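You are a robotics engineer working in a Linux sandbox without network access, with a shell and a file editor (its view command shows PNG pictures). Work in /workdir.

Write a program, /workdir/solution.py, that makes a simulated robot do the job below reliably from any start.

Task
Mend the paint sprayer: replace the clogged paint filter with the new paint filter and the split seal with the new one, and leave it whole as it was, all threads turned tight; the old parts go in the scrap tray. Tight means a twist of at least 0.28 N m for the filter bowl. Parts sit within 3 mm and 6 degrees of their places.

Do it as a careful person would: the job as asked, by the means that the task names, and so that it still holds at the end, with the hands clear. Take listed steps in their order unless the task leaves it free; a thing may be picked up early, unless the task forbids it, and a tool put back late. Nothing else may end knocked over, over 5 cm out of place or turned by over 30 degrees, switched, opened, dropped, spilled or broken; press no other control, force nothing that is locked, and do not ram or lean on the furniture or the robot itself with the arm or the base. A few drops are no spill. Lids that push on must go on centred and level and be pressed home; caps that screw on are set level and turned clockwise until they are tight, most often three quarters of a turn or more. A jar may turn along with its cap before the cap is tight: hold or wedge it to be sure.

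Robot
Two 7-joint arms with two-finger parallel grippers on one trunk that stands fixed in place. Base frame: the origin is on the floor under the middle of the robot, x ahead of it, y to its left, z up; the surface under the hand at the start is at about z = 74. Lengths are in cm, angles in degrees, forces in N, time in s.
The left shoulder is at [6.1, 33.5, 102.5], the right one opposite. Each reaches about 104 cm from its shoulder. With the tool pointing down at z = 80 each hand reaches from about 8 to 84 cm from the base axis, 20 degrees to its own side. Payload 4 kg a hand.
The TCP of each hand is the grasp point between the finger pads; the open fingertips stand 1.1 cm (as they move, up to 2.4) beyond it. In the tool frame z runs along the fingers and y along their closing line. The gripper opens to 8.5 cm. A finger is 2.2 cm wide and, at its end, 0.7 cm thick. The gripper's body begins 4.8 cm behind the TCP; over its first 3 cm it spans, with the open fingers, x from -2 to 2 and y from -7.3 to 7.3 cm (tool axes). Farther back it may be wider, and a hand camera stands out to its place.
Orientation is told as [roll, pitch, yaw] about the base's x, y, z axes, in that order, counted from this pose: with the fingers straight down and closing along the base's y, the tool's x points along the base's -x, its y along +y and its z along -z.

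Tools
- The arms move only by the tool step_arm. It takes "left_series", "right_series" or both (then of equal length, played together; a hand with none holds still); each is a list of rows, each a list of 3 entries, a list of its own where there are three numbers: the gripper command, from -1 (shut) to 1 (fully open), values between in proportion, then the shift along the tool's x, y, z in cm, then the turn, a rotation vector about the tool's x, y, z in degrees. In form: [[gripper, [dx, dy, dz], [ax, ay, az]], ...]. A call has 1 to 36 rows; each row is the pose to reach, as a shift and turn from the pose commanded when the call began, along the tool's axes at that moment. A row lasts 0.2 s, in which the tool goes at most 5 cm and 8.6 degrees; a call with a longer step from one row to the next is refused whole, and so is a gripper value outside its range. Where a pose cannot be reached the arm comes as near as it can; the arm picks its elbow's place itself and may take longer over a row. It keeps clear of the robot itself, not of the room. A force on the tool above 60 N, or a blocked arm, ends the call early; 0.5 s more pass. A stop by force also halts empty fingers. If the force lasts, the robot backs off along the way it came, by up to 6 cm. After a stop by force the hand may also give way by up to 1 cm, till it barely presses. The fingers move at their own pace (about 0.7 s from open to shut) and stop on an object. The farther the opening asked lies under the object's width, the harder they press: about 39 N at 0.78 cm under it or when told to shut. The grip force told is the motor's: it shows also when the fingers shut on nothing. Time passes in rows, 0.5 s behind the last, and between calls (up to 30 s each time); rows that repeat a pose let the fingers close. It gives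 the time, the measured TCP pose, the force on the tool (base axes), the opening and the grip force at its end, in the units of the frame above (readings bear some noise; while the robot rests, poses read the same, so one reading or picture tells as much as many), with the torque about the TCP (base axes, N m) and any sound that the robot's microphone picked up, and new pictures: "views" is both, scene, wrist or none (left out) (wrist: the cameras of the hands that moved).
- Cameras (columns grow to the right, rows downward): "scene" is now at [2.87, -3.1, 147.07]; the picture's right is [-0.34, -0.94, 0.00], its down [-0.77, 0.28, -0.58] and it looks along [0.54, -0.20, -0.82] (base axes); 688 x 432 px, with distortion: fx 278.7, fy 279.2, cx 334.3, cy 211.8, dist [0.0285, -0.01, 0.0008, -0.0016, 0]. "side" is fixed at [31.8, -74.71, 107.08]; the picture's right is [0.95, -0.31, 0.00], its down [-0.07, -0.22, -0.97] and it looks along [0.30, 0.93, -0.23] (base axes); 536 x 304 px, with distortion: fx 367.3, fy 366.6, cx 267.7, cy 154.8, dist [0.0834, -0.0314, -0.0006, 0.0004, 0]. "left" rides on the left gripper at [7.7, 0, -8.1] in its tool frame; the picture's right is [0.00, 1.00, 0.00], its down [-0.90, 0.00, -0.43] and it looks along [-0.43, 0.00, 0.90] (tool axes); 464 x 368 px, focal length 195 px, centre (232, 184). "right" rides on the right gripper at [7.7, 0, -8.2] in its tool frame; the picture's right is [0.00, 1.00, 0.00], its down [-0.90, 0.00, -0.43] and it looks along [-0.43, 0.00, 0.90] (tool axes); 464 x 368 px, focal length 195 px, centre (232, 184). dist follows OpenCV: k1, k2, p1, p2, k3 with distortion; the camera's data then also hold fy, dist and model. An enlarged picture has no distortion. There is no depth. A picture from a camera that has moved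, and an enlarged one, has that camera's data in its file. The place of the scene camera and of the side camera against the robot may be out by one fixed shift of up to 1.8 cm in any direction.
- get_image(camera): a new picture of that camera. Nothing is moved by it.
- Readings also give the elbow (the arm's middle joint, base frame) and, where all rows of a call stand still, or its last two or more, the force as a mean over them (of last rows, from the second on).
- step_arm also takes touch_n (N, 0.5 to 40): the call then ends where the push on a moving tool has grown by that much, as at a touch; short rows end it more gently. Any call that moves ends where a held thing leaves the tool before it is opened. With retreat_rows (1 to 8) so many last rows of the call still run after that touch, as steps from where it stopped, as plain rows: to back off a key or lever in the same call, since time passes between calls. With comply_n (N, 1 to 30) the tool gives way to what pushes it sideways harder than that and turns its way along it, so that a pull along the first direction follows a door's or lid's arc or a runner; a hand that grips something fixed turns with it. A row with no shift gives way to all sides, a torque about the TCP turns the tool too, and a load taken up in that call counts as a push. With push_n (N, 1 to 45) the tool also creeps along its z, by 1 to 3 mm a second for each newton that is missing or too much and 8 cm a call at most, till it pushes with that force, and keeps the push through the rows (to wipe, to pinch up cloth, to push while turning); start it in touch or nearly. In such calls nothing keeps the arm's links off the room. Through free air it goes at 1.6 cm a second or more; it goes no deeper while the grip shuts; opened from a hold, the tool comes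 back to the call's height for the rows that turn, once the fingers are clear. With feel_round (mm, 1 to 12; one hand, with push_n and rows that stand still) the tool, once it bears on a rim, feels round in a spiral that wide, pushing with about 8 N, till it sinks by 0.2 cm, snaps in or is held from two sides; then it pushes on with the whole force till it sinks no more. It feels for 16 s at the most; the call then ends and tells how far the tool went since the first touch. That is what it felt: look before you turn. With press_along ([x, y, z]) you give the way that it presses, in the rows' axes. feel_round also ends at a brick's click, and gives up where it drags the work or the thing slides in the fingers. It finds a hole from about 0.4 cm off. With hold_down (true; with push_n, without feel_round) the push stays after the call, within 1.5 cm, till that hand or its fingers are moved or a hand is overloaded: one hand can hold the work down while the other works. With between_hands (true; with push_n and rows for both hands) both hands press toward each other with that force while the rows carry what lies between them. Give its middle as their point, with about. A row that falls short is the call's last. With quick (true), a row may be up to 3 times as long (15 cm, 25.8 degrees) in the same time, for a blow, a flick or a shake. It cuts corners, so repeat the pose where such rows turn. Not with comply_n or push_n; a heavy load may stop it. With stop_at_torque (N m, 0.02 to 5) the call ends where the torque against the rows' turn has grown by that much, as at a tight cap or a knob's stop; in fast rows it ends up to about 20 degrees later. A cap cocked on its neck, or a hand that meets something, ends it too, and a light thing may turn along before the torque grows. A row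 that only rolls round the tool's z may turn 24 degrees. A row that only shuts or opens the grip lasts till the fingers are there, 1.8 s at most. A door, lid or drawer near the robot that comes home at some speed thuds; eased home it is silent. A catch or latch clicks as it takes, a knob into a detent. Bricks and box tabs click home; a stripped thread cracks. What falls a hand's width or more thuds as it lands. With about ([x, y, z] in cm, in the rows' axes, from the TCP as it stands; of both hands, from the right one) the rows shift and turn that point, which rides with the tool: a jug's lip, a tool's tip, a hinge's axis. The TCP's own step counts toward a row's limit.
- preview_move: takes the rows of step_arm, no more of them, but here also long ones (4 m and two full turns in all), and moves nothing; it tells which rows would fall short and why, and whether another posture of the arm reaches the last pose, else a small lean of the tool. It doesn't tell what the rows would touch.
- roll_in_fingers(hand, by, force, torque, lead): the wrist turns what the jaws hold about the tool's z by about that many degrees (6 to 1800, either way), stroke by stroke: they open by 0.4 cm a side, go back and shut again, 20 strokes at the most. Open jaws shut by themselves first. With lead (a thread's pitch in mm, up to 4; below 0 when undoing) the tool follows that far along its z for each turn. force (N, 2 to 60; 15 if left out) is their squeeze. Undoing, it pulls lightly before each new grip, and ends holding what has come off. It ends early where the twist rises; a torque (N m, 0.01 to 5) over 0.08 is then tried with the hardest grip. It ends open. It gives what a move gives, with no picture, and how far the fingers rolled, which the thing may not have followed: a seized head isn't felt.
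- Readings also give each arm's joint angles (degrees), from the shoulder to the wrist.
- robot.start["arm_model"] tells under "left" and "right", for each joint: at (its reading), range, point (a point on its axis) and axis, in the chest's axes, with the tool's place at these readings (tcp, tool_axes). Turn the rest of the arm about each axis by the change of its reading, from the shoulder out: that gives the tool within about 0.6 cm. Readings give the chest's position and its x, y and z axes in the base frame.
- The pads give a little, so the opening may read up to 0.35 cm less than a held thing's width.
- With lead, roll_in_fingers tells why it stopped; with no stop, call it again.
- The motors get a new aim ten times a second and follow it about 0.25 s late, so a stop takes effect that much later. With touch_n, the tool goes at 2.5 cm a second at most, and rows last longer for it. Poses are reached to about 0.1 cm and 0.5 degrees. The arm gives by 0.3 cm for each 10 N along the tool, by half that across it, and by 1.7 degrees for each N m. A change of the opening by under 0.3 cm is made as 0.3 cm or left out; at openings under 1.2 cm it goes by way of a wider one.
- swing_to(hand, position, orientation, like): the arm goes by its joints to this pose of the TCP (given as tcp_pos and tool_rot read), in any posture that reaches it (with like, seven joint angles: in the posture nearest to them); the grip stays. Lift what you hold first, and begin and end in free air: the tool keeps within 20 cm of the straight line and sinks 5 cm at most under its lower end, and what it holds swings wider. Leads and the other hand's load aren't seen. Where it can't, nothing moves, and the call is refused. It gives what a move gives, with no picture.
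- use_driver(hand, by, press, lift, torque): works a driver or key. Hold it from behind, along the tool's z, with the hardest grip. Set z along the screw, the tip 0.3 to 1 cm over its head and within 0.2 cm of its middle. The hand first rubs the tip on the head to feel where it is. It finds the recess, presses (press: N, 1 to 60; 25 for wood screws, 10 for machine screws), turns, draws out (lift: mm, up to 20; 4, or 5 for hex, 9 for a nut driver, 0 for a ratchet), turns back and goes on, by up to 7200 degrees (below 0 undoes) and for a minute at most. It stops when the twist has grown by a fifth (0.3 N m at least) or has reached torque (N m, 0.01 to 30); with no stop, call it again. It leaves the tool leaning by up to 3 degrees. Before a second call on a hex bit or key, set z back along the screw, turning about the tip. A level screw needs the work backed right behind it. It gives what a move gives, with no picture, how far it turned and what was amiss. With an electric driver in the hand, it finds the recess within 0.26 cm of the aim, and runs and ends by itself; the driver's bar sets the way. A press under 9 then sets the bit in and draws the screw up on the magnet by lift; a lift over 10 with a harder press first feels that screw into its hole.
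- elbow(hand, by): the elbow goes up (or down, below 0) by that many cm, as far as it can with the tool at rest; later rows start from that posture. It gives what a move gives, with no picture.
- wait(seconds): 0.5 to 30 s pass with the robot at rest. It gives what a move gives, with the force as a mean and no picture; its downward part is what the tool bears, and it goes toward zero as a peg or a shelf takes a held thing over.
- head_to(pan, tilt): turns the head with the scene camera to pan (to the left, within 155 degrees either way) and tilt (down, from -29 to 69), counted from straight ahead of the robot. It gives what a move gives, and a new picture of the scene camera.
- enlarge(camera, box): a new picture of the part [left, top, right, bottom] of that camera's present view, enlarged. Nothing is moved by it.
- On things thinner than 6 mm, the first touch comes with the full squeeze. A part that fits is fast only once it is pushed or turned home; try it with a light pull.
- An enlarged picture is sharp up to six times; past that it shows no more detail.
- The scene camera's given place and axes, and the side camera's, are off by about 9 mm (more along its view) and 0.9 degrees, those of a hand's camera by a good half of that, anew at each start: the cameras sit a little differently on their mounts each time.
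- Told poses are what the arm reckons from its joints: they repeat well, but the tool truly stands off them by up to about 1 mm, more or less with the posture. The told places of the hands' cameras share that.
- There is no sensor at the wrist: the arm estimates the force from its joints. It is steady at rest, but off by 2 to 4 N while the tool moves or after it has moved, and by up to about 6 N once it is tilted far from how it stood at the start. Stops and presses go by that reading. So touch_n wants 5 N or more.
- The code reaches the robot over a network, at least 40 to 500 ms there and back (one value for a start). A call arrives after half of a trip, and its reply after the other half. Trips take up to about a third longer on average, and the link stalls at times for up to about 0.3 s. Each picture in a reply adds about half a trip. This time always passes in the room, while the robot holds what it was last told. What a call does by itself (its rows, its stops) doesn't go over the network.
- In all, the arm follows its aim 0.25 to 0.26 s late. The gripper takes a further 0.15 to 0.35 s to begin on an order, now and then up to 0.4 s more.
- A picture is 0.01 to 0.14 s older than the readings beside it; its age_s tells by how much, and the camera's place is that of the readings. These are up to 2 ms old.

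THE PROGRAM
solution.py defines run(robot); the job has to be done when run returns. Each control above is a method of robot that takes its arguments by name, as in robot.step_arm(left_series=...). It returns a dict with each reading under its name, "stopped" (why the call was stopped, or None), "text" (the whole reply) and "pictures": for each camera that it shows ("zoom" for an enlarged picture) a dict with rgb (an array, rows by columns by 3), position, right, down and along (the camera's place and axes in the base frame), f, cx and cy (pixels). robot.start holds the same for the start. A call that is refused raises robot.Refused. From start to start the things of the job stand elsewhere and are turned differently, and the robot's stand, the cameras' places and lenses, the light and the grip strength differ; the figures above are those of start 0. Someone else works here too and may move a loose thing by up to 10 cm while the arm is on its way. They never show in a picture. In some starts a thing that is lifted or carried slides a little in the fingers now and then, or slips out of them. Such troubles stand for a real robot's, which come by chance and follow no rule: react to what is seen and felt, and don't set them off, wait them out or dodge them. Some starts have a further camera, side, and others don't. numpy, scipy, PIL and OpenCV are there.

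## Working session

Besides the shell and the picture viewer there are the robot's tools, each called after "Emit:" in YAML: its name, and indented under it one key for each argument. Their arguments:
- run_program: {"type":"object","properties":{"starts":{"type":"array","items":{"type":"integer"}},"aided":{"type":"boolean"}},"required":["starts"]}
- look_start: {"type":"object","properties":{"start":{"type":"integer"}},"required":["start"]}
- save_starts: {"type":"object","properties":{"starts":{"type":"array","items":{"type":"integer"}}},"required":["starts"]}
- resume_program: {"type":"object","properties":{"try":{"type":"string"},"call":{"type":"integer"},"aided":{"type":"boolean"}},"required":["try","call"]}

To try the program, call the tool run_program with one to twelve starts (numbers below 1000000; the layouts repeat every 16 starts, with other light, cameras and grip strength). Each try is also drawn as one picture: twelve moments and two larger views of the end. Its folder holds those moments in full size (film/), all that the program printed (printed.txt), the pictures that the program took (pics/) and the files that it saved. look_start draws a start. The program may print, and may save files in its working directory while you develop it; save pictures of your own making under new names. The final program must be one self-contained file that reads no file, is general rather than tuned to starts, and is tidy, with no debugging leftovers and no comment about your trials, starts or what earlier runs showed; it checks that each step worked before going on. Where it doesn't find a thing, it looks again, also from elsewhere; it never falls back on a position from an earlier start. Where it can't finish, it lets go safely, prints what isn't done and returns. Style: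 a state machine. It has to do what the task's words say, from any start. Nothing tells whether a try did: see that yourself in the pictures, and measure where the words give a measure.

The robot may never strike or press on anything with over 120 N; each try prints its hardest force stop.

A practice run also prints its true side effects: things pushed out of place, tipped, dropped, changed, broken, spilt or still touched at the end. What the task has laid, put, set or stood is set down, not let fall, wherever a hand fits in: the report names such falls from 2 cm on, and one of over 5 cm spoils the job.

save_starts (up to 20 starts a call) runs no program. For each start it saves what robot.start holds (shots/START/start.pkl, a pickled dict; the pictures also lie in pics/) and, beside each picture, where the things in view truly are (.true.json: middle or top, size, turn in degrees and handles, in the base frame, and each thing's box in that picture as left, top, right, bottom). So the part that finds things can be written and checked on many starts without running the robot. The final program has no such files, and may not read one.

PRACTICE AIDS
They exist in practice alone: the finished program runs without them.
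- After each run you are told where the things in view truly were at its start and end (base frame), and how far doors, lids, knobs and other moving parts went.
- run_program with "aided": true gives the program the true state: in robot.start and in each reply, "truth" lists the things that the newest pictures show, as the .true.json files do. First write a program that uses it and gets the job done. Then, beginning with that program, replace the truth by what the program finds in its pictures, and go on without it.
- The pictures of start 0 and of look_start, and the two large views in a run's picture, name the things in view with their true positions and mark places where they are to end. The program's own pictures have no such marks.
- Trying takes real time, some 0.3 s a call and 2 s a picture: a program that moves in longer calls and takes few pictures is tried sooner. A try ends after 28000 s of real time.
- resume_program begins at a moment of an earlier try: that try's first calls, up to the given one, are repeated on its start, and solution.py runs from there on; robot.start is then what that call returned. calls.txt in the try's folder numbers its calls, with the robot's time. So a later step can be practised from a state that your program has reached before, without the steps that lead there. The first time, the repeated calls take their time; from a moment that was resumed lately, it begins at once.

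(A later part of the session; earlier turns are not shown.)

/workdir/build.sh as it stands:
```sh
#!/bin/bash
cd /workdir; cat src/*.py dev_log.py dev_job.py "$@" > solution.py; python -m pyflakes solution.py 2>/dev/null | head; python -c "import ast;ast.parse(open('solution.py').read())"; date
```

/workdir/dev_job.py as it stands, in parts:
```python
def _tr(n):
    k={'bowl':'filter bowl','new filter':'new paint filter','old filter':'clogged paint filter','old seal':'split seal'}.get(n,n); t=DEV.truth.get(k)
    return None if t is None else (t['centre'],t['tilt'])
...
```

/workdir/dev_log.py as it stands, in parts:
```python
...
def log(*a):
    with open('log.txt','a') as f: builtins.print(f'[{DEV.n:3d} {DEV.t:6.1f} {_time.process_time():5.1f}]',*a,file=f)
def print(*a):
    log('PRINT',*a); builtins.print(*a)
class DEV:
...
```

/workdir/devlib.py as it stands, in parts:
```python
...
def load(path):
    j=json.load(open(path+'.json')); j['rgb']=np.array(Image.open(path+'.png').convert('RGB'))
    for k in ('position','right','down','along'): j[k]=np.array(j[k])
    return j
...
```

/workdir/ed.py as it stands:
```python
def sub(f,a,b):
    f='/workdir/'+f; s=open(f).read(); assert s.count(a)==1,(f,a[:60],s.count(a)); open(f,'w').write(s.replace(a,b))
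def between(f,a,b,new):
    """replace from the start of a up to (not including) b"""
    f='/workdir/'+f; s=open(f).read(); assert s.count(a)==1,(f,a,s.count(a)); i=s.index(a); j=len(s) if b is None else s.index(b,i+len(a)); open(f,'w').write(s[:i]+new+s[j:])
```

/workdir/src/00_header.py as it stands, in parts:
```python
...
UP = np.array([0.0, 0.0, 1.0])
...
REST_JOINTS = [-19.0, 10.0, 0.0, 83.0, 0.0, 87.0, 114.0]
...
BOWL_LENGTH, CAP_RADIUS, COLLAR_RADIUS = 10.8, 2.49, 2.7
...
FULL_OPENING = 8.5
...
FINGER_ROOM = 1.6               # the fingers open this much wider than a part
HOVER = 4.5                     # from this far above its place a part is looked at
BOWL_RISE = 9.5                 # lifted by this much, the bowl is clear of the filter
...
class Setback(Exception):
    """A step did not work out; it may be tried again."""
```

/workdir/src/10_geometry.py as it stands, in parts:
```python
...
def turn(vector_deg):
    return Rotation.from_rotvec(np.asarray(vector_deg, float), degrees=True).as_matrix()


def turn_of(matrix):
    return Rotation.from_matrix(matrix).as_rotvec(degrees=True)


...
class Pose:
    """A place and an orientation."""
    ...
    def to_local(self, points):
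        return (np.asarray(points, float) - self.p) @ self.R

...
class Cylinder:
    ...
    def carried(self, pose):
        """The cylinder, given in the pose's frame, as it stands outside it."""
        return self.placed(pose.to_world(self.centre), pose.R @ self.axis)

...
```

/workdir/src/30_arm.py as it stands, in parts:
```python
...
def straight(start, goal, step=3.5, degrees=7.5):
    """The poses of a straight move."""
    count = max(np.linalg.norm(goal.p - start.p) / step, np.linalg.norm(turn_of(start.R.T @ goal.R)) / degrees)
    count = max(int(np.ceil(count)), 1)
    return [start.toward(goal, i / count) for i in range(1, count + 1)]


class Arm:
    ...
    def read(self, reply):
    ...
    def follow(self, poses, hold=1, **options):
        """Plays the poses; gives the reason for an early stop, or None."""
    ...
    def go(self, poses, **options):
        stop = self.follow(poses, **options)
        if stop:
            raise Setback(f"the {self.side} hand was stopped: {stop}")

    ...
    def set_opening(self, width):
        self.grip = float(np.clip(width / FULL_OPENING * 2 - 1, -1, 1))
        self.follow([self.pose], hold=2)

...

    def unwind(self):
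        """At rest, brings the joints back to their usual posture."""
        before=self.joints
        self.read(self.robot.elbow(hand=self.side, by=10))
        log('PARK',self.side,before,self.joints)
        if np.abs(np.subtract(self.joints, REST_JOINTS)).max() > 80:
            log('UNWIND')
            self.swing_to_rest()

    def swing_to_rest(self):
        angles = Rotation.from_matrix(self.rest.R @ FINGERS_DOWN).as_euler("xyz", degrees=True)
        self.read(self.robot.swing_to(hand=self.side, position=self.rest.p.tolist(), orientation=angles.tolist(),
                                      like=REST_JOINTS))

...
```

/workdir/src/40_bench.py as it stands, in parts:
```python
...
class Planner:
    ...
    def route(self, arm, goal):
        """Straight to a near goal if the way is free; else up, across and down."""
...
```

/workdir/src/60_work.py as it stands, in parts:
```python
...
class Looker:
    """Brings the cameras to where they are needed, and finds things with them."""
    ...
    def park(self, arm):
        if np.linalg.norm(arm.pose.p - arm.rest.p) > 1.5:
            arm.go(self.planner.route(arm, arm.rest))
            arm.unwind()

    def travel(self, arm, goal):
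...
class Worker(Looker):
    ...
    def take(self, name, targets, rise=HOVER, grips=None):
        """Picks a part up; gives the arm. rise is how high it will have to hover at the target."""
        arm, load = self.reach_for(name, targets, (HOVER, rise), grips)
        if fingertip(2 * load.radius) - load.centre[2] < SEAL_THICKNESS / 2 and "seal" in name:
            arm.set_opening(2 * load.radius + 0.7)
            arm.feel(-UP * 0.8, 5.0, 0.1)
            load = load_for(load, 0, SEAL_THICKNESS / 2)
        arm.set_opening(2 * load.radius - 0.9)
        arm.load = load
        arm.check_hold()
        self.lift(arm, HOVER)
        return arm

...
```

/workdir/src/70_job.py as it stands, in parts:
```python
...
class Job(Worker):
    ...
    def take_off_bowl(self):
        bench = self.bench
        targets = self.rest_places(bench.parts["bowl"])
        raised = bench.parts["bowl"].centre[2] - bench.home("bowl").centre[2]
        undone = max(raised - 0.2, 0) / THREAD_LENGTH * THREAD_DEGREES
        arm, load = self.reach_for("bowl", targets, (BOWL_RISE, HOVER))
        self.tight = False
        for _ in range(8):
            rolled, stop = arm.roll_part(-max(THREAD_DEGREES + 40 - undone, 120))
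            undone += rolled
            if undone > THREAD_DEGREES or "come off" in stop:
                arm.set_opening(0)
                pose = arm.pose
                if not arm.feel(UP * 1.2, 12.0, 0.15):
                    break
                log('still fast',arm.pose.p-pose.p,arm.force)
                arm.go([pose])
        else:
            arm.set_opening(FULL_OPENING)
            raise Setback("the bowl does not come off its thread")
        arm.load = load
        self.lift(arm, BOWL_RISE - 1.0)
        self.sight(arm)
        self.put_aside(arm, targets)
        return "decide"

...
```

```bash
cd /workdir && for d in runs/032_*; do echo $d; grep -h "PARK\|UNWIND\|POSTURE\|PRINT\|elbow\|reach" $d/log.txt | cut -c1-190; done
```

```text
runs/032_start13
[  4    7.2   0.4] elbow {'hand': 'right', 'by': 10} -> ['right hand out of reach, approached as far as the arm can: row 1']
[  4    7.2   0.4] PARK right [0.3, 11.1, 25.3, 83.2, -4.8, 87.1, 119.9] [0.4, 11.0, 25.3, 83.2, -4.7, 87.0, 119.9]
[  6   11.9   0.4] elbow {'hand': 'left', 'by': 10} -> ['left hand out of reach, approached as far as the arm can: row 1']
[  6   11.9   0.4] PARK left [0.0, 11.0, 24.8, 83.1, -4.6, 87.0, 119.4] [0.0, 11.0, 24.8, 83.2, -4.5, 86.9, 119.4]
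[ 23   41.3   1.9] elbow {'hand': 'left', 'by': 10} -> ['left hand out of reach, approached as far as the arm can: row 1']
[ 23   41.3   1.9] PARK left [9.1, 11.4, 36.3, 83.7, -6.6, 87.0, 122.1] [9.2, 11.4, 36.3, 83.7, -6.6, 87.0, 122.0]
[ 34   60.0   2.3] POSTURE right [59.86 -1.1  95.67] [69.3, 48.7, 54.2, 71.7, -14.8, 60.1, -56.1] [13. 68. 93. 41.]
[ 39   68.8   3.0] elbow {'hand': 'right', 'by': 10} -> ['right hand out of reach, approached as far as the arm can: row 1']
[ 39   68.8   3.0] PARK right [2.3, 11.2, 27.8, 83.1, -5.2, 87.2, 120.2] [2.4, 11.2, 27.8, 83.2, -5.2, 87.2, 120.1]
[ 45   81.6   3.8] elbow {'hand': 'left', 'by': 10} -> ['left hand out of reach, approached as far as the arm can: row 1']
[ 45   81.6   3.8] PARK left [7.1, 11.2, 33.9, 83.8, -6.4, 86.5, 121.8] [7.2, 11.1, 33.9, 83.8, -6.3, 86.5, 121.7]
[ 53   97.5   4.2] elbow {'hand': 'right', 'by': 10} -> ['right hand out of reach, approached as far as the arm can: row 1']
[ 53   97.5   4.2] PARK right [12.8, 12.1, 41.3, 83.3, -7.7, 87.5, 123.3] [12.8, 12.1, 41.3, 83.3, -7.6, 87.5, 123.2]
[ 57  104.6   5.0] elbow {'hand': 'left', 'by': 10} -> ['left hand out of reach, approached as far as the arm can: row 1']
[ 57  104.6   5.0] PARK left [8.7, 11.2, 35.7, 83.8, -6.5, 87.0, 121.6] [8.7, 11.2, 35.7, 83.8, -6.5, 87.0, 121.6]
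[ 74  134.1   6.4] elbow {'hand': 'left', 'by': 10} -> ['left hand out of reach, approached as far as the arm can: row 1']
[ 74  134.1   6.4] PARK left [14.7, 12.4, 44.4, 83.6, -8.8, 87.6, 124.5] [14.7, 12.5, 44.4, 83.6, -8.9, 87.6, 124.5]
[ 83  150.4   6.8] POSTURE right [63.59 10.78 97.46] [62.4, 48.1, 51.6, 66.8, -44.7, 53.8, -42.2] [11. 47. 81. 20.]
[ 85  152.6   6.9] POSTURE right [59.43 -1.54 95.79] [73.5, 51.9, 65.3, 73.7, -25.6, 61.4, -48.2] [14. 67. 93. 41.]
[ 90  161.5   7.5] elbow {'hand': 'right', 'by': 10} -> ['right hand out of reach, approached as far as the arm can: row 1']
[ 90  161.5   7.5] PARK right [10.8, 11.7, 39.0, 83.7, -7.6, 87.2, 122.9] [10.9, 11.8, 39.0, 83.7, -7.6, 87.2, 122.8]
[ 96  174.2   8.2] elbow {'hand': 'left', 'by': 10} -> ['left hand out of reach, approached as far as the arm can: row 1']
[ 96  174.2   8.2] PARK left [14.4, 12.4, 44.0, 83.7, -8.7, 87.2, 124.3] [14.4, 12.3, 44.0, 83.8, -8.7, 87.2, 124.3]
[104  189.9   8.6] elbow {'hand': 'right', 'by': 10} -> ['right hand out of reach, approached as far as the arm can: row 1']
[104  189.9   8.6] PARK right [18.4, 12.9, 49.3, 83.9, -9.7, 87.7, 125.3] [18.5, 12.9, 49.3, 83.9, -9.6, 87.7, 125.3]
[108  196.9   9.4] elbow {'hand': 'left', 'by': 10} -> ['left hand out of reach, approached as far as the arm can: row 1']
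[108  196.9   9.4] PARK left [14.6, 12.2, 43.8, 83.7, -8.3, 87.5, 124.0] [14.6, 12.3, 43.8, 83.7, -8.3, 87.5, 124.0]
runs/032_start139
[  4    6.5   0.4] elbow {'hand': 'right', 'by': 10} -> ['right hand out of reach, approached as far as the arm can: row 1']
[  4    6.5   0.4] PARK right [-16.8, 10.6, 3.7, 82.8, -0.9, 86.6, 115.5] [-16.7, 10.6, 3.7, 82.9, -0.8, 86.6, 115.4]
[  6   12.7   0.4] elbow {'hand': 'left', 'by': 10} -> ['left hand out of reach, approached as far as the arm can: row 1']
[  6   12.7   0.4] PARK left [104.4, -30.2, 90.6, 84.3, 30.2, 94.4, 84.1] [129.5, -11.7, 145.0, 83.8, 6.5, 86.5, 110.9]
[  6   12.7   0.4] UNWIND
[ 24   51.1   2.0] elbow {'hand': 'left', 'by': 10} -> ['left hand out of reach, approached as far as the arm can: row 1']
[ 24   51.1   2.0] PARK left [-18.5, 10.7, 1.7, 82.8, -0.5, 86.5, 115.2] [-18.4, 10.8, 1.7, 82.7, -0.5, 86.5, 115.1]
[ 40   82.1   3.1] elbow {'hand': 'right', 'by': 10} -> ['right hand out of reach, approached as far as the arm can: row 1']
[ 40   82.1   3.1] PARK right [-9.1, 10.8, 13.2, 82.6, -2.6, 87.2, 117.3] [-9.0, 10.8, 13.2, 82.6, -2.5, 87.2, 117.1]
[ 54  102.9   4.9] elbow {'hand': 'left', 'by': 10} -> ['left hand out of reach, approached as far as the arm can: row 1']
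[ 54  102.9   4.9] PARK left [-12.3, 10.5, 9.0, 82.9, -1.6, 86.6, 116.1] [-12.3, 10.6, 9.0, 82.9, -1.5, 86.6, 116.0]
[ 71  133.8   6.3] elbow {'hand': 'left', 'by': 10} -> ['left hand out of reach, approached as far as the arm can: row 1']
[ 71  133.8   6.3] PARK left [-11.4, 10.7, 10.4, 82.7, -2.0, 86.9, 116.6] [-11.4, 10.8, 10.4, 82.7, -1.9, 86.9, 116.5]
[ 87  159.3   7.3] elbow {'hand': 'right', 'by': 10} -> ['right hand out of reach, approached as far as the arm can: row 1']
[ 87  159.3   7.3] PARK right [3.4, 11.0, 29.2, 83.7, -5.5, 87.1, 120.5] [3.5, 11.1, 29.2, 83.6, -5.4, 87.1, 120.3]
[101  180.1   9.0] elbow {'hand': 'left', 'by': 10} -> ['left hand out of reach, approached as far as the arm can: row 1']
[101  180.1   9.0] PARK left [-6.1, 10.5, 16.8, 83.3, -3.0, 86.4, 117.8] [-6.1, 10.6, 16.8, 83.3, -3.0, 86.4, 117.7]
runs/032_start147
[  4    7.6   0.4] elbow {'hand': 'right', 'by': 10} -> ['right hand out of reach, approached as far as the arm can: row 1']
[  4    7.6   0.4] PARK right [105.1, -25.4, 98.2, 84.3, 25.0, 91.7, 90.0] [117.7, -14.2, 127.7, 84.1, 11.2, 87.2, 105.3]
[  4    7.6   0.4] UNWIND
[  7   19.0   0.4] elbow {'hand': 'left', 'by': 10} -> ['left hand out of reach, approached as far as the arm can: row 1']
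[  7   19.0   0.4] PARK left [-3.1, 10.8, 20.9, 83.1, -3.9, 86.9, 119.2] [-3.0, 10.8, 21.0, 83.2, -3.9, 86.9, 118.7]
[ 23   44.3   1.9] elbow {'hand': 'left', 'by': 10} -> ['left hand out of reach, approached as far as the arm can: row 1']
[ 23   44.3   1.9] PARK left [6.5, 11.7, 33.3, 83.2, -6.5, 87.2, 121.5] [6.5, 11.7, 33.3, 83.2, -6.4, 87.2, 121.9]
[ 39   73.0   3.1] elbow {'hand': 'right', 'by': 10} -> ['right hand out of reach, approached as far as the arm can: row 1']
[ 39   73.0   3.1] PARK right [-10.5, 10.3, 11.5, 83.4, -2.3, 86.5, 116.7] [-10.4, 10.3, 11.5, 83.3, -2.2, 86.5, 116.6]
[ 43   81.2   3.6] elbow {'hand': 'left', 'by': 10} -> ['left hand out of reach, approached as far as the arm can: row 1']
[ 43   81.2   3.6] PARK left [5.5, 11.4, 32.1, 83.3, -6.2, 87.1, 121.7] [5.5, 11.4, 32.1, 83.3, -6.2, 87.1, 121.6]
[ 53   98.1   4.3] elbow {'hand': 'right', 'by': 10} -> ['right hand out of reach, approached as far as the arm can: row 1']
[ 53   98.1   4.3] PARK right [-6.5, 10.7, 16.5, 82.6, -2.8, 87.1, 117.9] [-6.4, 10.8, 16.5, 82.5, -2.8, 87.2, 117.7]
[ 57  106.8   6.7] elbow {'hand': 'left', 'by': 10} -> ['left hand out of reach, approached as far as the arm can: row 1']
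[ 57  106.8   6.7] PARK left [5.6, 11.0, 32.3, 84.0, -6.3, 86.7, 121.4] [5.7, 11.0, 32.3, 84.0, -6.3, 86.7, 121.3]
[ 74  134.4   8.2] elbow {'hand': 'left', 'by': 10} -> ['left hand out of reach, approached as far as the arm can: row 1']
[ 74  134.4   8.2] PARK left [9.4, 11.8, 37.2, 83.4, -7.2, 87.4, 122.5] [9.5, 11.8, 37.3, 83.4, -7.2, 87.4, 122.4]
[ 85  153.6   8.6] POSTURE right [59.13 -3.17 95.07] [70.4, 47.0, 55.3, 77.2, -15.3, 56.4, -54.0] [16. 64. 94. 42.]
[ 90  161.8   9.2] elbow {'hand': 'right', 'by': 10} -> ['right hand out of reach, approached as far as the arm can: row 1']
[ 90  161.8   9.2] PARK right [2.2, 11.4, 27.8, 82.9, -5.3, 87.2, 120.7] [2.3, 11.5, 27.8, 82.9, -5.3, 87.2, 120.6]
[ 94  169.7   9.7] elbow {'hand': 'left', 'by': 10} -> ['left hand out of reach, approached as far as the arm can: row 1']
[ 94  169.7   9.7] PARK left [7.8, 11.6, 35.3, 83.6, -6.9, 87.1, 122.3] [7.9, 11.6, 35.3, 83.6, -6.9, 87.1, 122.3]
[104  186.6  10.4] elbow {'hand': 'right', 'by': 10} -> ['right hand out of reach, approached as far as the arm can: row 1']
[104  186.6  10.4] PARK right [6.5, 11.1, 32.7, 83.6, -5.9, 87.1, 120.9] [6.6, 11.1, 32.7, 83.6, -5.8, 87.1, 120.8]
[108  195.2  12.8] elbow {'hand': 'left', 'by': 10} -> ['left hand out of reach, approached as far as the arm can: row 1']
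[108  195.2  12.8] PARK left [9.7, 11.3, 37.2, 84.0, -6.8, 86.6, 122.4] [9.8, 11.3, 37.1, 84.0, -6.7, 86.6, 122.3]
runs/032_start2001
[  4    6.8   0.3] elbow {'hand': 'right', 'by': 10} -> ['right hand out of reach, approached as far as the arm can: row 1']
[  4    6.8   0.3] PARK right [1.2, 11.1, 26.5, 83.3, -5.1, 87.1, 120.1] [1.2, 11.0, 26.5, 83.3, -5.0, 87.0, 120.0]
[  6   13.0   0.4] elbow {'hand': 'left', 'by': 10} -> ['left hand out of reach, approached as far as the arm can: row 1']
[  6   13.0   0.4] PARK left [-61.7, 19.5, -60.5, 81.3, 17.0, 89.0, 97.3] [-27.5, 11.2, -10.3, 82.3, 2.1, 86.7, 112.4]
[ 23   41.0   1.8] elbow {'hand': 'left', 'by': 10} -> ['left hand out of reach, approached as far as the arm can: row 1']
[ 23   41.0   1.8] PARK left [-17.8, 10.9, 2.1, 82.5, -0.3, 86.8, 115.0] [-17.8, 10.9, 2.1, 82.5, -0.3, 86.8, 114.9]
[ 32   58.0   2.2] POSTURE right [70.62 -6.87 99.2 ] [45.2, 43.8, 51.4, 71.1, -50.8, 57.5, -50.3] [13. 46. 87.  9.]
[ 34   60.5   2.3] POSTURE right [59.61  1.72 95.68] [72.1, 53.2, 61.4, 67.2, -22.7, 64.7, -53.7] [11. 70. 93. 40.]
[ 39   68.9   2.9] elbow {'hand': 'right', 'by': 10} -> ['right hand out of reach, approached as far as the arm can: row 1']
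[ 39   68.9   2.9] PARK right [9.4, 12.0, 37.2, 83.0, -7.2, 87.9, 122.5] [9.5, 12.0, 37.2, 83.0, -7.1, 87.9, 122.3]
[ 53   93.7   5.7] elbow {'hand': 'left', 'by': 10} -> ['left hand out of reach, approached as far as the arm can: row 1']
[ 53   93.7   5.7] PARK left [-11.9, 10.6, 9.4, 83.0, -1.7, 86.5, 116.3] [-11.8, 10.6, 9.4, 82.9, -1.7, 86.6, 116.2]
[ 69  119.1   7.2] elbow {'hand': 'left', 'by': 10} -> ['left hand out of reach, approached as far as the arm can: row 1']
[ 69  119.1   7.2] PARK left [-2.9, 10.3, 21.0, 83.8, -3.9, 86.2, 118.9] [-2.8, 10.4, 21.0, 83.8, -3.9, 86.2, 118.7]
[ 78  136.6   7.6] POSTURE right [70.46 -7.14 98.48] [48.2, 46.3, 58.9, 73.1, -58.0, 59.7, -45.6] [14. 44. 87.  8.]
[ 80  139.1   7.7] POSTURE right [59.56  0.88 95.16] [74.8, 57.3, 71.5, 69.2, -32.7, 66.3, -47.1] [12. 69. 93. 40.]
[ 85  147.5   8.3] elbow {'hand': 'right', 'by': 10} -> ['right hand out of reach, approached as far as the arm can: row 1']
[ 85  147.5   8.3] PARK right [16.6, 12.0, 45.9, 84.2, -8.4, 87.2, 123.9] [16.6, 12.0, 45.9, 84.2, -8.4, 87.2, 123.8]
[ 99  170.1  10.4] elbow {'hand': 'left', 'by': 10} -> ['left hand out of reach, approached as far as the arm can: row 1']
[ 99  170.1  10.4] PARK left [-6.7, 10.7, 16.2, 83.2, -3.0, 86.5, 117.8] [-6.6, 10.7, 16.2, 83.2, -3.0, 86.6, 117.7]
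runs/032_start23
[  4    6.8   0.4] elbow {'hand': 'right', 'by': 10} -> ['right hand out of reach, approached as far as the arm can: row 1']
[  4    6.8   0.4] PARK right [6.6, 11.3, 33.4, 83.6, -6.3, 87.0, 121.7] [6.7, 11.2, 33.4, 83.6, -6.2, 87.0, 121.6]
[  7   17.8   0.4] elbow {'hand': 'left', 'by': 10} -> ['left hand out of reach, approached as far as the arm can: row 1']
[  7   17.8   0.4] PARK left [-22.9, 11.0, -4.1, 82.5, 0.7, 86.6, 113.7] [-22.9, 11.0, -4.1, 82.5, 0.7, 86.6, 113.6]
[ 24   46.5   1.9] elbow {'hand': 'left', 'by': 10} -> ['left hand out of reach, approached as far as the arm can: row 1']
[ 24   46.5   1.9] PARK left [-15.4, 10.5, 5.3, 82.9, -0.9, 86.5, 115.4] [-15.4, 10.6, 5.3, 82.9, -0.8, 86.5, 115.3]
[ 29   57.4   2.1] POSTURE right [55.2  10.92 95.67] [65.7, 37.2, 35.5, 83.7, -25.1, 38.3, 5.0] [18. 39. 36. 28.]
[ 38   71.8   2.8] elbow {'hand': 'right', 'by': 10} -> ['right hand out of reach, approached as far as the arm can: row 1']
[ 38   71.8   2.8] PARK right [11.7, 11.5, 39.7, 83.6, -7.4, 87.2, 122.9] [11.8, 11.6, 39.7, 83.6, -7.3, 87.2, 122.8]
[ 54   97.9   5.8] elbow {'hand': 'left', 'by': 10} -> ['left hand out of reach, approached as far as the arm can: row 1']
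[ 54   97.9   5.8] PARK left [-14.5, 10.5, 6.4, 82.9, -1.3, 86.6, 116.1] [-14.5, 10.5, 6.4, 82.9, -1.3, 86.6, 116.0]
[ 71  125.5   7.1] elbow {'hand': 'left', 'by': 10} -> ['left hand out of reach, approached as far as the arm can: row 1']
[ 71  125.5   7.1] PARK left [-16.5, 10.6, 3.6, 82.9, -0.5, 86.5, 115.0] [-16.5, 10.6, 3.6, 82.9, -0.4, 86.5, 114.9]
[ 76  136.3   7.3] POSTURE right [55.25 10.73 96.01] [67.7, 37.7, 39.5, 83.7, -29.0, 39.5, 8.1] [18. 39. 35. 28.]
[ 85  150.7   8.0] elbow {'hand': 'right', 'by': 10} -> ['right hand out of reach, approached as far as the arm can: row 1']
[ 85  150.7   8.0] PARK right [12.6, 11.6, 41.1, 84.3, -7.8, 86.8, 123.4] [12.6, 11.5, 41.1, 84.4, -7.8, 86.8, 123.4]
[101  176.4  10.5] elbow {'hand': 'left', 'by': 10} -> ['left hand out of reach, approached as far as the arm can: row 1']
[101  176.4  10.5] PARK left [-15.5, 10.5, 4.7, 82.8, -0.5, 86.6, 115.5] [-15.5, 10.6, 4.7, 82.7, -0.5, 86.6, 115.4]
runs/032_start6
[  4    6.8   0.4] elbow {'hand': 'right', 'by': 10} -> ['right hand out of reach, approached as far as the arm can: row 1']
[  4    6.8   0.4] PARK right [-37.7, 12.2, -23.0, 82.0, 4.5, 86.8, 110.1] [-37.6, 12.2, -23.0, 82.1, 4.5, 86.8, 110.1]
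[  6   11.3   0.4] elbow {'hand': 'left', 'by': 10} -> ['left hand out of reach, approached as far as the arm can: row 1']
[  6   11.3   0.5] PARK left [3.6, 11.1, 29.5, 83.5, -5.7, 86.8, 120.8] [3.6, 11.0, 29.5, 83.6, -5.6, 86.8, 120.8]
[ 23   39.2   2.0] elbow {'hand': 'left', 'by': 10} -> ['left hand out of reach, approached as far as the arm can: row 1']
[ 23   39.2   2.0] PARK left [14.8, 12.4, 44.4, 83.6, -8.7, 87.5, 124.2] [14.9, 12.5, 44.4, 83.6, -8.7, 87.5, 124.1]
[ 39   66.3   3.1] elbow {'hand': 'right', 'by': 10} -> ['right hand out of reach, approached as far as the arm can: row 1']
[ 39   66.3   3.1] PARK right [-26.7, 11.1, -9.0, 82.5, 1.7, 86.4, 113.1] [-26.6, 11.1, -9.0, 82.5, 1.8, 86.4, 112.9]
[ 53   88.6   5.3] elbow {'hand': 'left', 'by': 10} -> ['left hand out of reach, approached as far as the arm can: row 1']
[ 53   88.6   5.3] PARK left [14.9, 12.2, 44.6, 83.9, -8.9, 87.3, 124.3] [15.0, 12.3, 44.6, 83.9, -8.9, 87.3, 124.3]
[ 70  117.0   6.8] elbow {'hand': 'left', 'by': 10} -> ['left hand out of reach, approached as far as the arm can: row 1']
[ 70  117.0   6.8] PARK left [20.8, 13.7, 52.9, 83.9, -10.9, 87.9, 127.2] [5.2, 11.3, 31.2, 83.3, -5.8, 87.1, 121.2]
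[ 86  146.1   7.8] elbow {'hand': 'right', 'by': 10} -> ['right hand out of reach, approached as far as the arm can: row 1']
[ 86  146.1   7.8] PARK right [-14.2, 10.3, 7.0, 83.0, -1.5, 86.5, 116.1] [-14.1, 10.4, 7.0, 83.0, -1.5, 86.5, 116.0]
[100  168.2   9.4] elbow {'hand': 'left', 'by': 10} -> ['left hand out of reach, approached as far as the arm can: row 1']
[100  168.2   9.4] PARK left [6.6, 11.3, 33.2, 83.3, -6.3, 87.2, 121.6] [6.6, 11.3, 33.2, 83.3, -6.2, 87.2, 121.5]
```

Emit:
save_starts:
  starts: [139,141,147]

```text
shots/139: start.pkl, pics/000_scene.true.json, pics/000_right.true.json, pics/000_left.true.json, pics/000_side.true.json
shots/141: start.pkl, pics/000_scene.true.json, pics/000_right.true.json, pics/000_left.true.json, pics/000_side.true.json
shots/147: start.pkl, pics/000_scene.true.json, pics/000_right.true.json, pics/000_left.true.json, pics/000_side.true.json
```

```bash
cd /workdir && python - <<'E'
import pickle, numpy as np, glob
for d in ('shots/139','shots/141','shots/147'):
    s=pickle.load(open(d+'/start.pkl','rb'))
    print(d,s['left_tcp_pos'],s['left_joint angles'],s['right_tcp_pos'],s['right_joint angles'],s['head pan, tilt'])
J=[]
for d in glob.glob('shots/*'):
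    s=pickle.load(open(d+'/start.pkl','rb'))
    for k in ('left','right'): J.append(s[k+'_joint angles']+s[k+'_tcp_pos'])
J=np.array(J); J[:,8]=abs(J[:,8]); print(J.min(0),J.max(0)); print(np.sort(J[:,1])[:20])
E
head -8 runs/032_start139/calls.txt | cut -c1-400
```

```text
shots/139 [47.26, 26.89, 108.58] [138.3, -43.1, 81.7, 84.0, 43.4, 99.9, 129.7] [44.91, -9.9, 107.84] [15.9, 21.1, -22.3, 76.1, 7.9, 84.3, 142.4] [20.7, 55.9]
shots/141 [40.47, 21.85, 109.38] [-38.3, 32.2, -93.4, 88.8, 32.2, 92.8, 126.1] [34.82, -14.22, 117.9] [31.3, 4.5, -1.8, 77.4, 0.1, 98.1, 147.0] [-2.1, 49.5]
shots/147 [35.13, 13.61, 117.04] [28.0, 5.2, -6.1, 78.2, 0.6, 96.5, 145.9] [37.76, -26.32, 117.33] [122.5, -27.6, 71.7, 83.0, 27.0, 104.6, 134.2] [-10.7, 49.1]
[-4.2900e+01 -4.3100e+01 -9.3400e+01  6.8100e+01 -2.2200e+01  7.9300e+01
 -1.6990e+02  3.3740e+01  1.6000e-01  1.0549e+02] [138.3   32.2   90.1   90.4   43.4  104.6  164.6   47.26  51.99 118.5 ]
[-43.1 -27.6   1.5   1.7   1.9   2.7   2.9   3.    4.    4.1   4.1   4.1
   4.4   4.5   5.2   5.2   5.2   5.5   5.5   6.2]
1 1.3 s step_arm
2 2.1 s step_arm
3 5.7 s step_arm
4 6.5 s elbow
5 10.1 s step_arm
6 12.7 s elbow
7 20.1 s swing_to
8 21.2 s head_to
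```

```bash
cd /workdir && python - <<'E'
from ed import *
between('src/30_arm.py',"    def unwind(self):","    def swing_to_rest",'''    def unwind(self):
        """At rest, takes up the usual posture if the joints stand far from it."""
        if np.abs(np.subtract(self.joints, REST_JOINTS)).max() > 70:
            log('UNWIND',self.side,self.joints)
            self.swing_to_rest()

''')
sub('src/60_work.py',"""            arm.go(self.planner.route(arm, arm.rest))
            arm.unwind()
""","""            arm.go(self.planner.route(arm, arm.rest))
        arm.unwind()
""")
E
cat > solution.py <<'E'
def run(robot):
    print(robot.start["text"][:900])
    o=robot.get_image(camera="left")
    print([ (t['name'],t.get('centre'),t.get('tilt')) for t in o.get('truth') or []])
E
```

```text
(no output)
```

Emit:
resume_program:
  try: "031_start141"
  call: 70
  aided: true

```text
start 141: the program ran to its end; ended at 283 s after 1 calls; force stops 0; side effects: sprayer bowl on the floor; picture: runs/034_start141/film.png
truly, at the start (base frame, cm): new seal middle [71.5, -2.5, 76.6], turned 180.0 degrees; new paint filter middle [71.7, -11.1, 77.6], turned 119.0 degrees; filter bowl middle [64.0, 10.0, 84.6], turned -90.0 degrees; scrap tray top [58.0, -11.3, 74.4], turned -110.0 degrees
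truly, at the end (base frame, cm): new seal middle [71.5, -2.5, 76.6], turned 180.0 degrees; new paint filter middle [71.7, -11.1, 77.6], turned 119.0 degrees; filter bowl middle [36.5, 37.3, 2.6], turned -150.0 degrees; clogged paint filter middle [64.0, 10.0, 84.4], turned -90.0 degrees; split seal middle [64.0, 10.0, 81.0], turned -90.0 degrees; scrap tray top [58.0, -11.3, 74.4], turned -110.0 degrees; countertop sample middle [60.0, 44.5, 74.9], turned 3.0 degrees; door sample middle [75.0, 44.5, 74.9], turned -4.0 degrees; brown mailer right inner wall middle [64.0, 54.8, 74.1], turned to 0.0 degrees (shut 90.0, open 0.0); brown mailer right wall top middle [64.0, 58.3, 74.1], turned to 0.0 degrees (shut 90.0, open 0.0); tub of joint compound middle [57.0, -52.0, 93.5], turned -76.0 degrees; brown mailer right front ear middle [54.8, 62.7, 74.1], turned to -0.0 degrees (shut 90.0, open 0.0); brown mailer right outer wall middle [64.0, 61.9, 74.1], turned to 0.0 degrees (shut 90.0, open 0.0); brown mailer right back ear middle [73.3, 62.7, 74.1], turned to 0.0 degrees (shut 90.0, open 0.0); brown mailer right lid wing middle [82.8, 63.8, 74.1], turned to 0.0 degrees (shut 90.0, open 0.0); cup of water middle [56.0, -72.0, 93.5], turned -86.0 degrees
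truly, parts that move: brown mailer right inner wall turns from 90 (shut) to 0 (open) degrees: 0 at the start, 0 to 0 on the way, 0 at the end; brown mailer right wall top turns from 90 (shut) to 0 (open) degrees: 0 at the start, 0 to 0 on the way, 0 at the end; brown mailer right front ear turns from 90 (shut) to 0 (open) degrees: -0 at the start, -0 to -0 on the way, -0 at the end; brown mailer right outer wall turns from 90 (shut) to 0 (open) degrees: 0 at the start, 0 to 0 on the way, 0 at the end; brown mailer right back ear turns from 90 (shut) to 0 (open) degrees: 0 at the start, 0 to 0 on the way, 0 at the end; brown mailer right lid wing turns from 90 (shut) to 0 (open) degrees: 0 at the start, 0 to 0 on the way, 0 at the end; brown mailer front wall turns from 90 (shut) to 0 (open) degrees: 0 at the start, 0 to 0 on the way, 0 at the end
time: 282.4
left_tcp_pos: [56.57, 34.05, 90.62]
left_tool_rot: [0.5, -0.2, -89.7]
left_contact_force: [-2.0, 0.9, 0.0]
left_wrist_torque: [-0.16, -0.37, -0.09]
left_opening: 1.8
left_grasp_force: 2.2
left_joint angles: [11.2, 34.2, 20.4, 87.6, -13.4, 60.1, -77.7]
left_elbow: [29.5, 28.9, 137.2]
right_tcp_pos: [34.11, -40.14, 111.9]
right_tool_rot: [-0.1, 0.3, -80.0]
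right_contact_force: [-0.6, -1.1, 0.9]
right_wrist_torque: [0.13, 0.02, 0.03]
right_opening: 8.51
right_grasp_force: 0.0
right_joint angles: [48.1, -8.3, 54.7, 97.4, 6.5, 87.6, 106.0]
right_elbow: [2.91, -37.69, 144.2]
left joints allow a turn about the tool's z of: [310.0, -130.0]
chest position: [-0.01, 0.01, 102.48]
chest axes: [[1.0, 0.0, 0.0], [0.0, 1.0, 0.0], [0.0, 0.0, 1.0]]
head pan, tilt: [-2.1, 49.5]
heard: thud
stopped in row 14 (left hand): the held thing left the tool; the commanded pose is now the measured one
[('new seal', [71.5, -2.5, 76.6], 0), ('new paint filter', [71.7, -11.1, 77.6], 0), ('filter bowl', [36.9, 37.6, 2.6], 91), ('scrap tray', None, None), ('countertop sample', [60.0, 44.5, 74.9], 0), ('door sample', [75.0, 44.5, 74.9], 0), ('brown mailer right inner wall', [64.0, 54.8, 74.1], None), ('brown mailer right wall top', [64.0, 58.3, 74.1], None), ('tub of joint compound', [57.0, -52.0, 93.5], 0), ('brown mailer right front ear', [54.8, 62.7, 74.1], None), ('brown mailer right outer wall', [64.0, 61.9, 74.1], None), ('brown mailer right back ear', [73.3, 62.7, 74.1], None), ('brown mailer right lid wing', [82.8, 63.8, 74.1], None), ('cup of water', [56.0, -72.0, 93.5], 0), ('brown mailer front wall', [54.7, 75.0, 74.1], None), ('brown mailer', [64.0, 75.0, 74.1], 0)]
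```

```bash
cd /workdir && python - <<'E'
from ed import *
sub('src/70_job.py',"""                arm.set_opening(0)
""","""                arm.set_opening(2 * CAP_RADIUS - SQUEEZE)
""")
sub('src/60_work.py',"arm.set_opening(2 * load.radius - 0.9)","arm.set_opening(2 * load.radius - SQUEEZE)")
sub('src/00_header.py',"HOVER = 4.5 ","SQUEEZE = 0.9                   # and are told to shut this much narrower\nHOVER = 4.5 ")
E
cat > dev_drop.py <<'E'

# ===== dev: lets go of parts on purpose
DROPS=[]   # (name, nth carry, fraction or None for random, lean)
STOP_AFTER_LOCATE=False
_seen=collections.Counter()
_tv=Looker.travel
def travel(self,arm,goal):
    if arm.load is not None and np.linalg.norm(goal.p-arm.pose.p)>5:
        name=arm.load.name; _seen[name]+=1
        for n,k,frac,lean in DROPS:
            if (n,k)==(name,_seen[name]):
                rng=np.random.default_rng(int(abs(sum(DEV.robot.start['left_joint angles'])*10))+len(n))
                for other in self.arms:
                    if other is not arm: self.park(other)
                poses=self.planner.route(arm,goal)
                f=rng.uniform(0.15,0.95) if frac is None else frac
                k=max(int(f*len(poses)),1)
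                if k>4: arm.go(poses[:k-4]); poses=poses[k-4:]; k=4
                poses=poses[:k+2]
                if lean:
                    arm.go(poses[:k]); w=turn(UP*rng.uniform(0,360))[0]*lean
                    arm.go(straight(arm.pose,Pose(arm.pose.p+UP*1.0,turn(w)@arm.pose.R))); poses=[arm.pose]*3; k=1
                s=arm.pose; wide=(2*arm.load.radius+0.6)/FULL_OPENING*2-1
                rows=[[arm.grip if i<k-2 else wide,s.to_local(p.p).tolist(),turn_of(s.R.T@p.R).tolist()] for i,p in enumerate(poses)]
                arm.read(arm.robot.step_arm(**{arm.side+'_series':rows+rows[-1:]*2},views='none'))
                arm.follow([arm.pose],hold=3)
                log('DROPPED',name,round(f,2),arm.load.carried(arm.pose).centre)
                raise Setback('dev drop')
    _tv(self,arm,goal)
Looker.travel=travel
_loc=Looker.locate
def locate(self,name):
    r=_loc(self,name); log('LOCATED',name,r,self.bench.parts[name].centre if r else '',self.bench.parts[name].axis if r else '','truth',_tr(name))
    if STOP_AFTER_LOCATE and _seen: raise SystemExit
    return r
Looker.locate=locate
E
cat > /tmp/x.py <<'E'
_r0=run
def run(robot):
    k=int(abs(sum(robot.start['left_joint angles'])*10))
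    DROPS.append(('bowl',1,None,[0,0,12][k%3]))
    _r0(robot)
E
./build.sh dev_drop.py /tmp/x.py
```

```text
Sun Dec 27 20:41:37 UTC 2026
```

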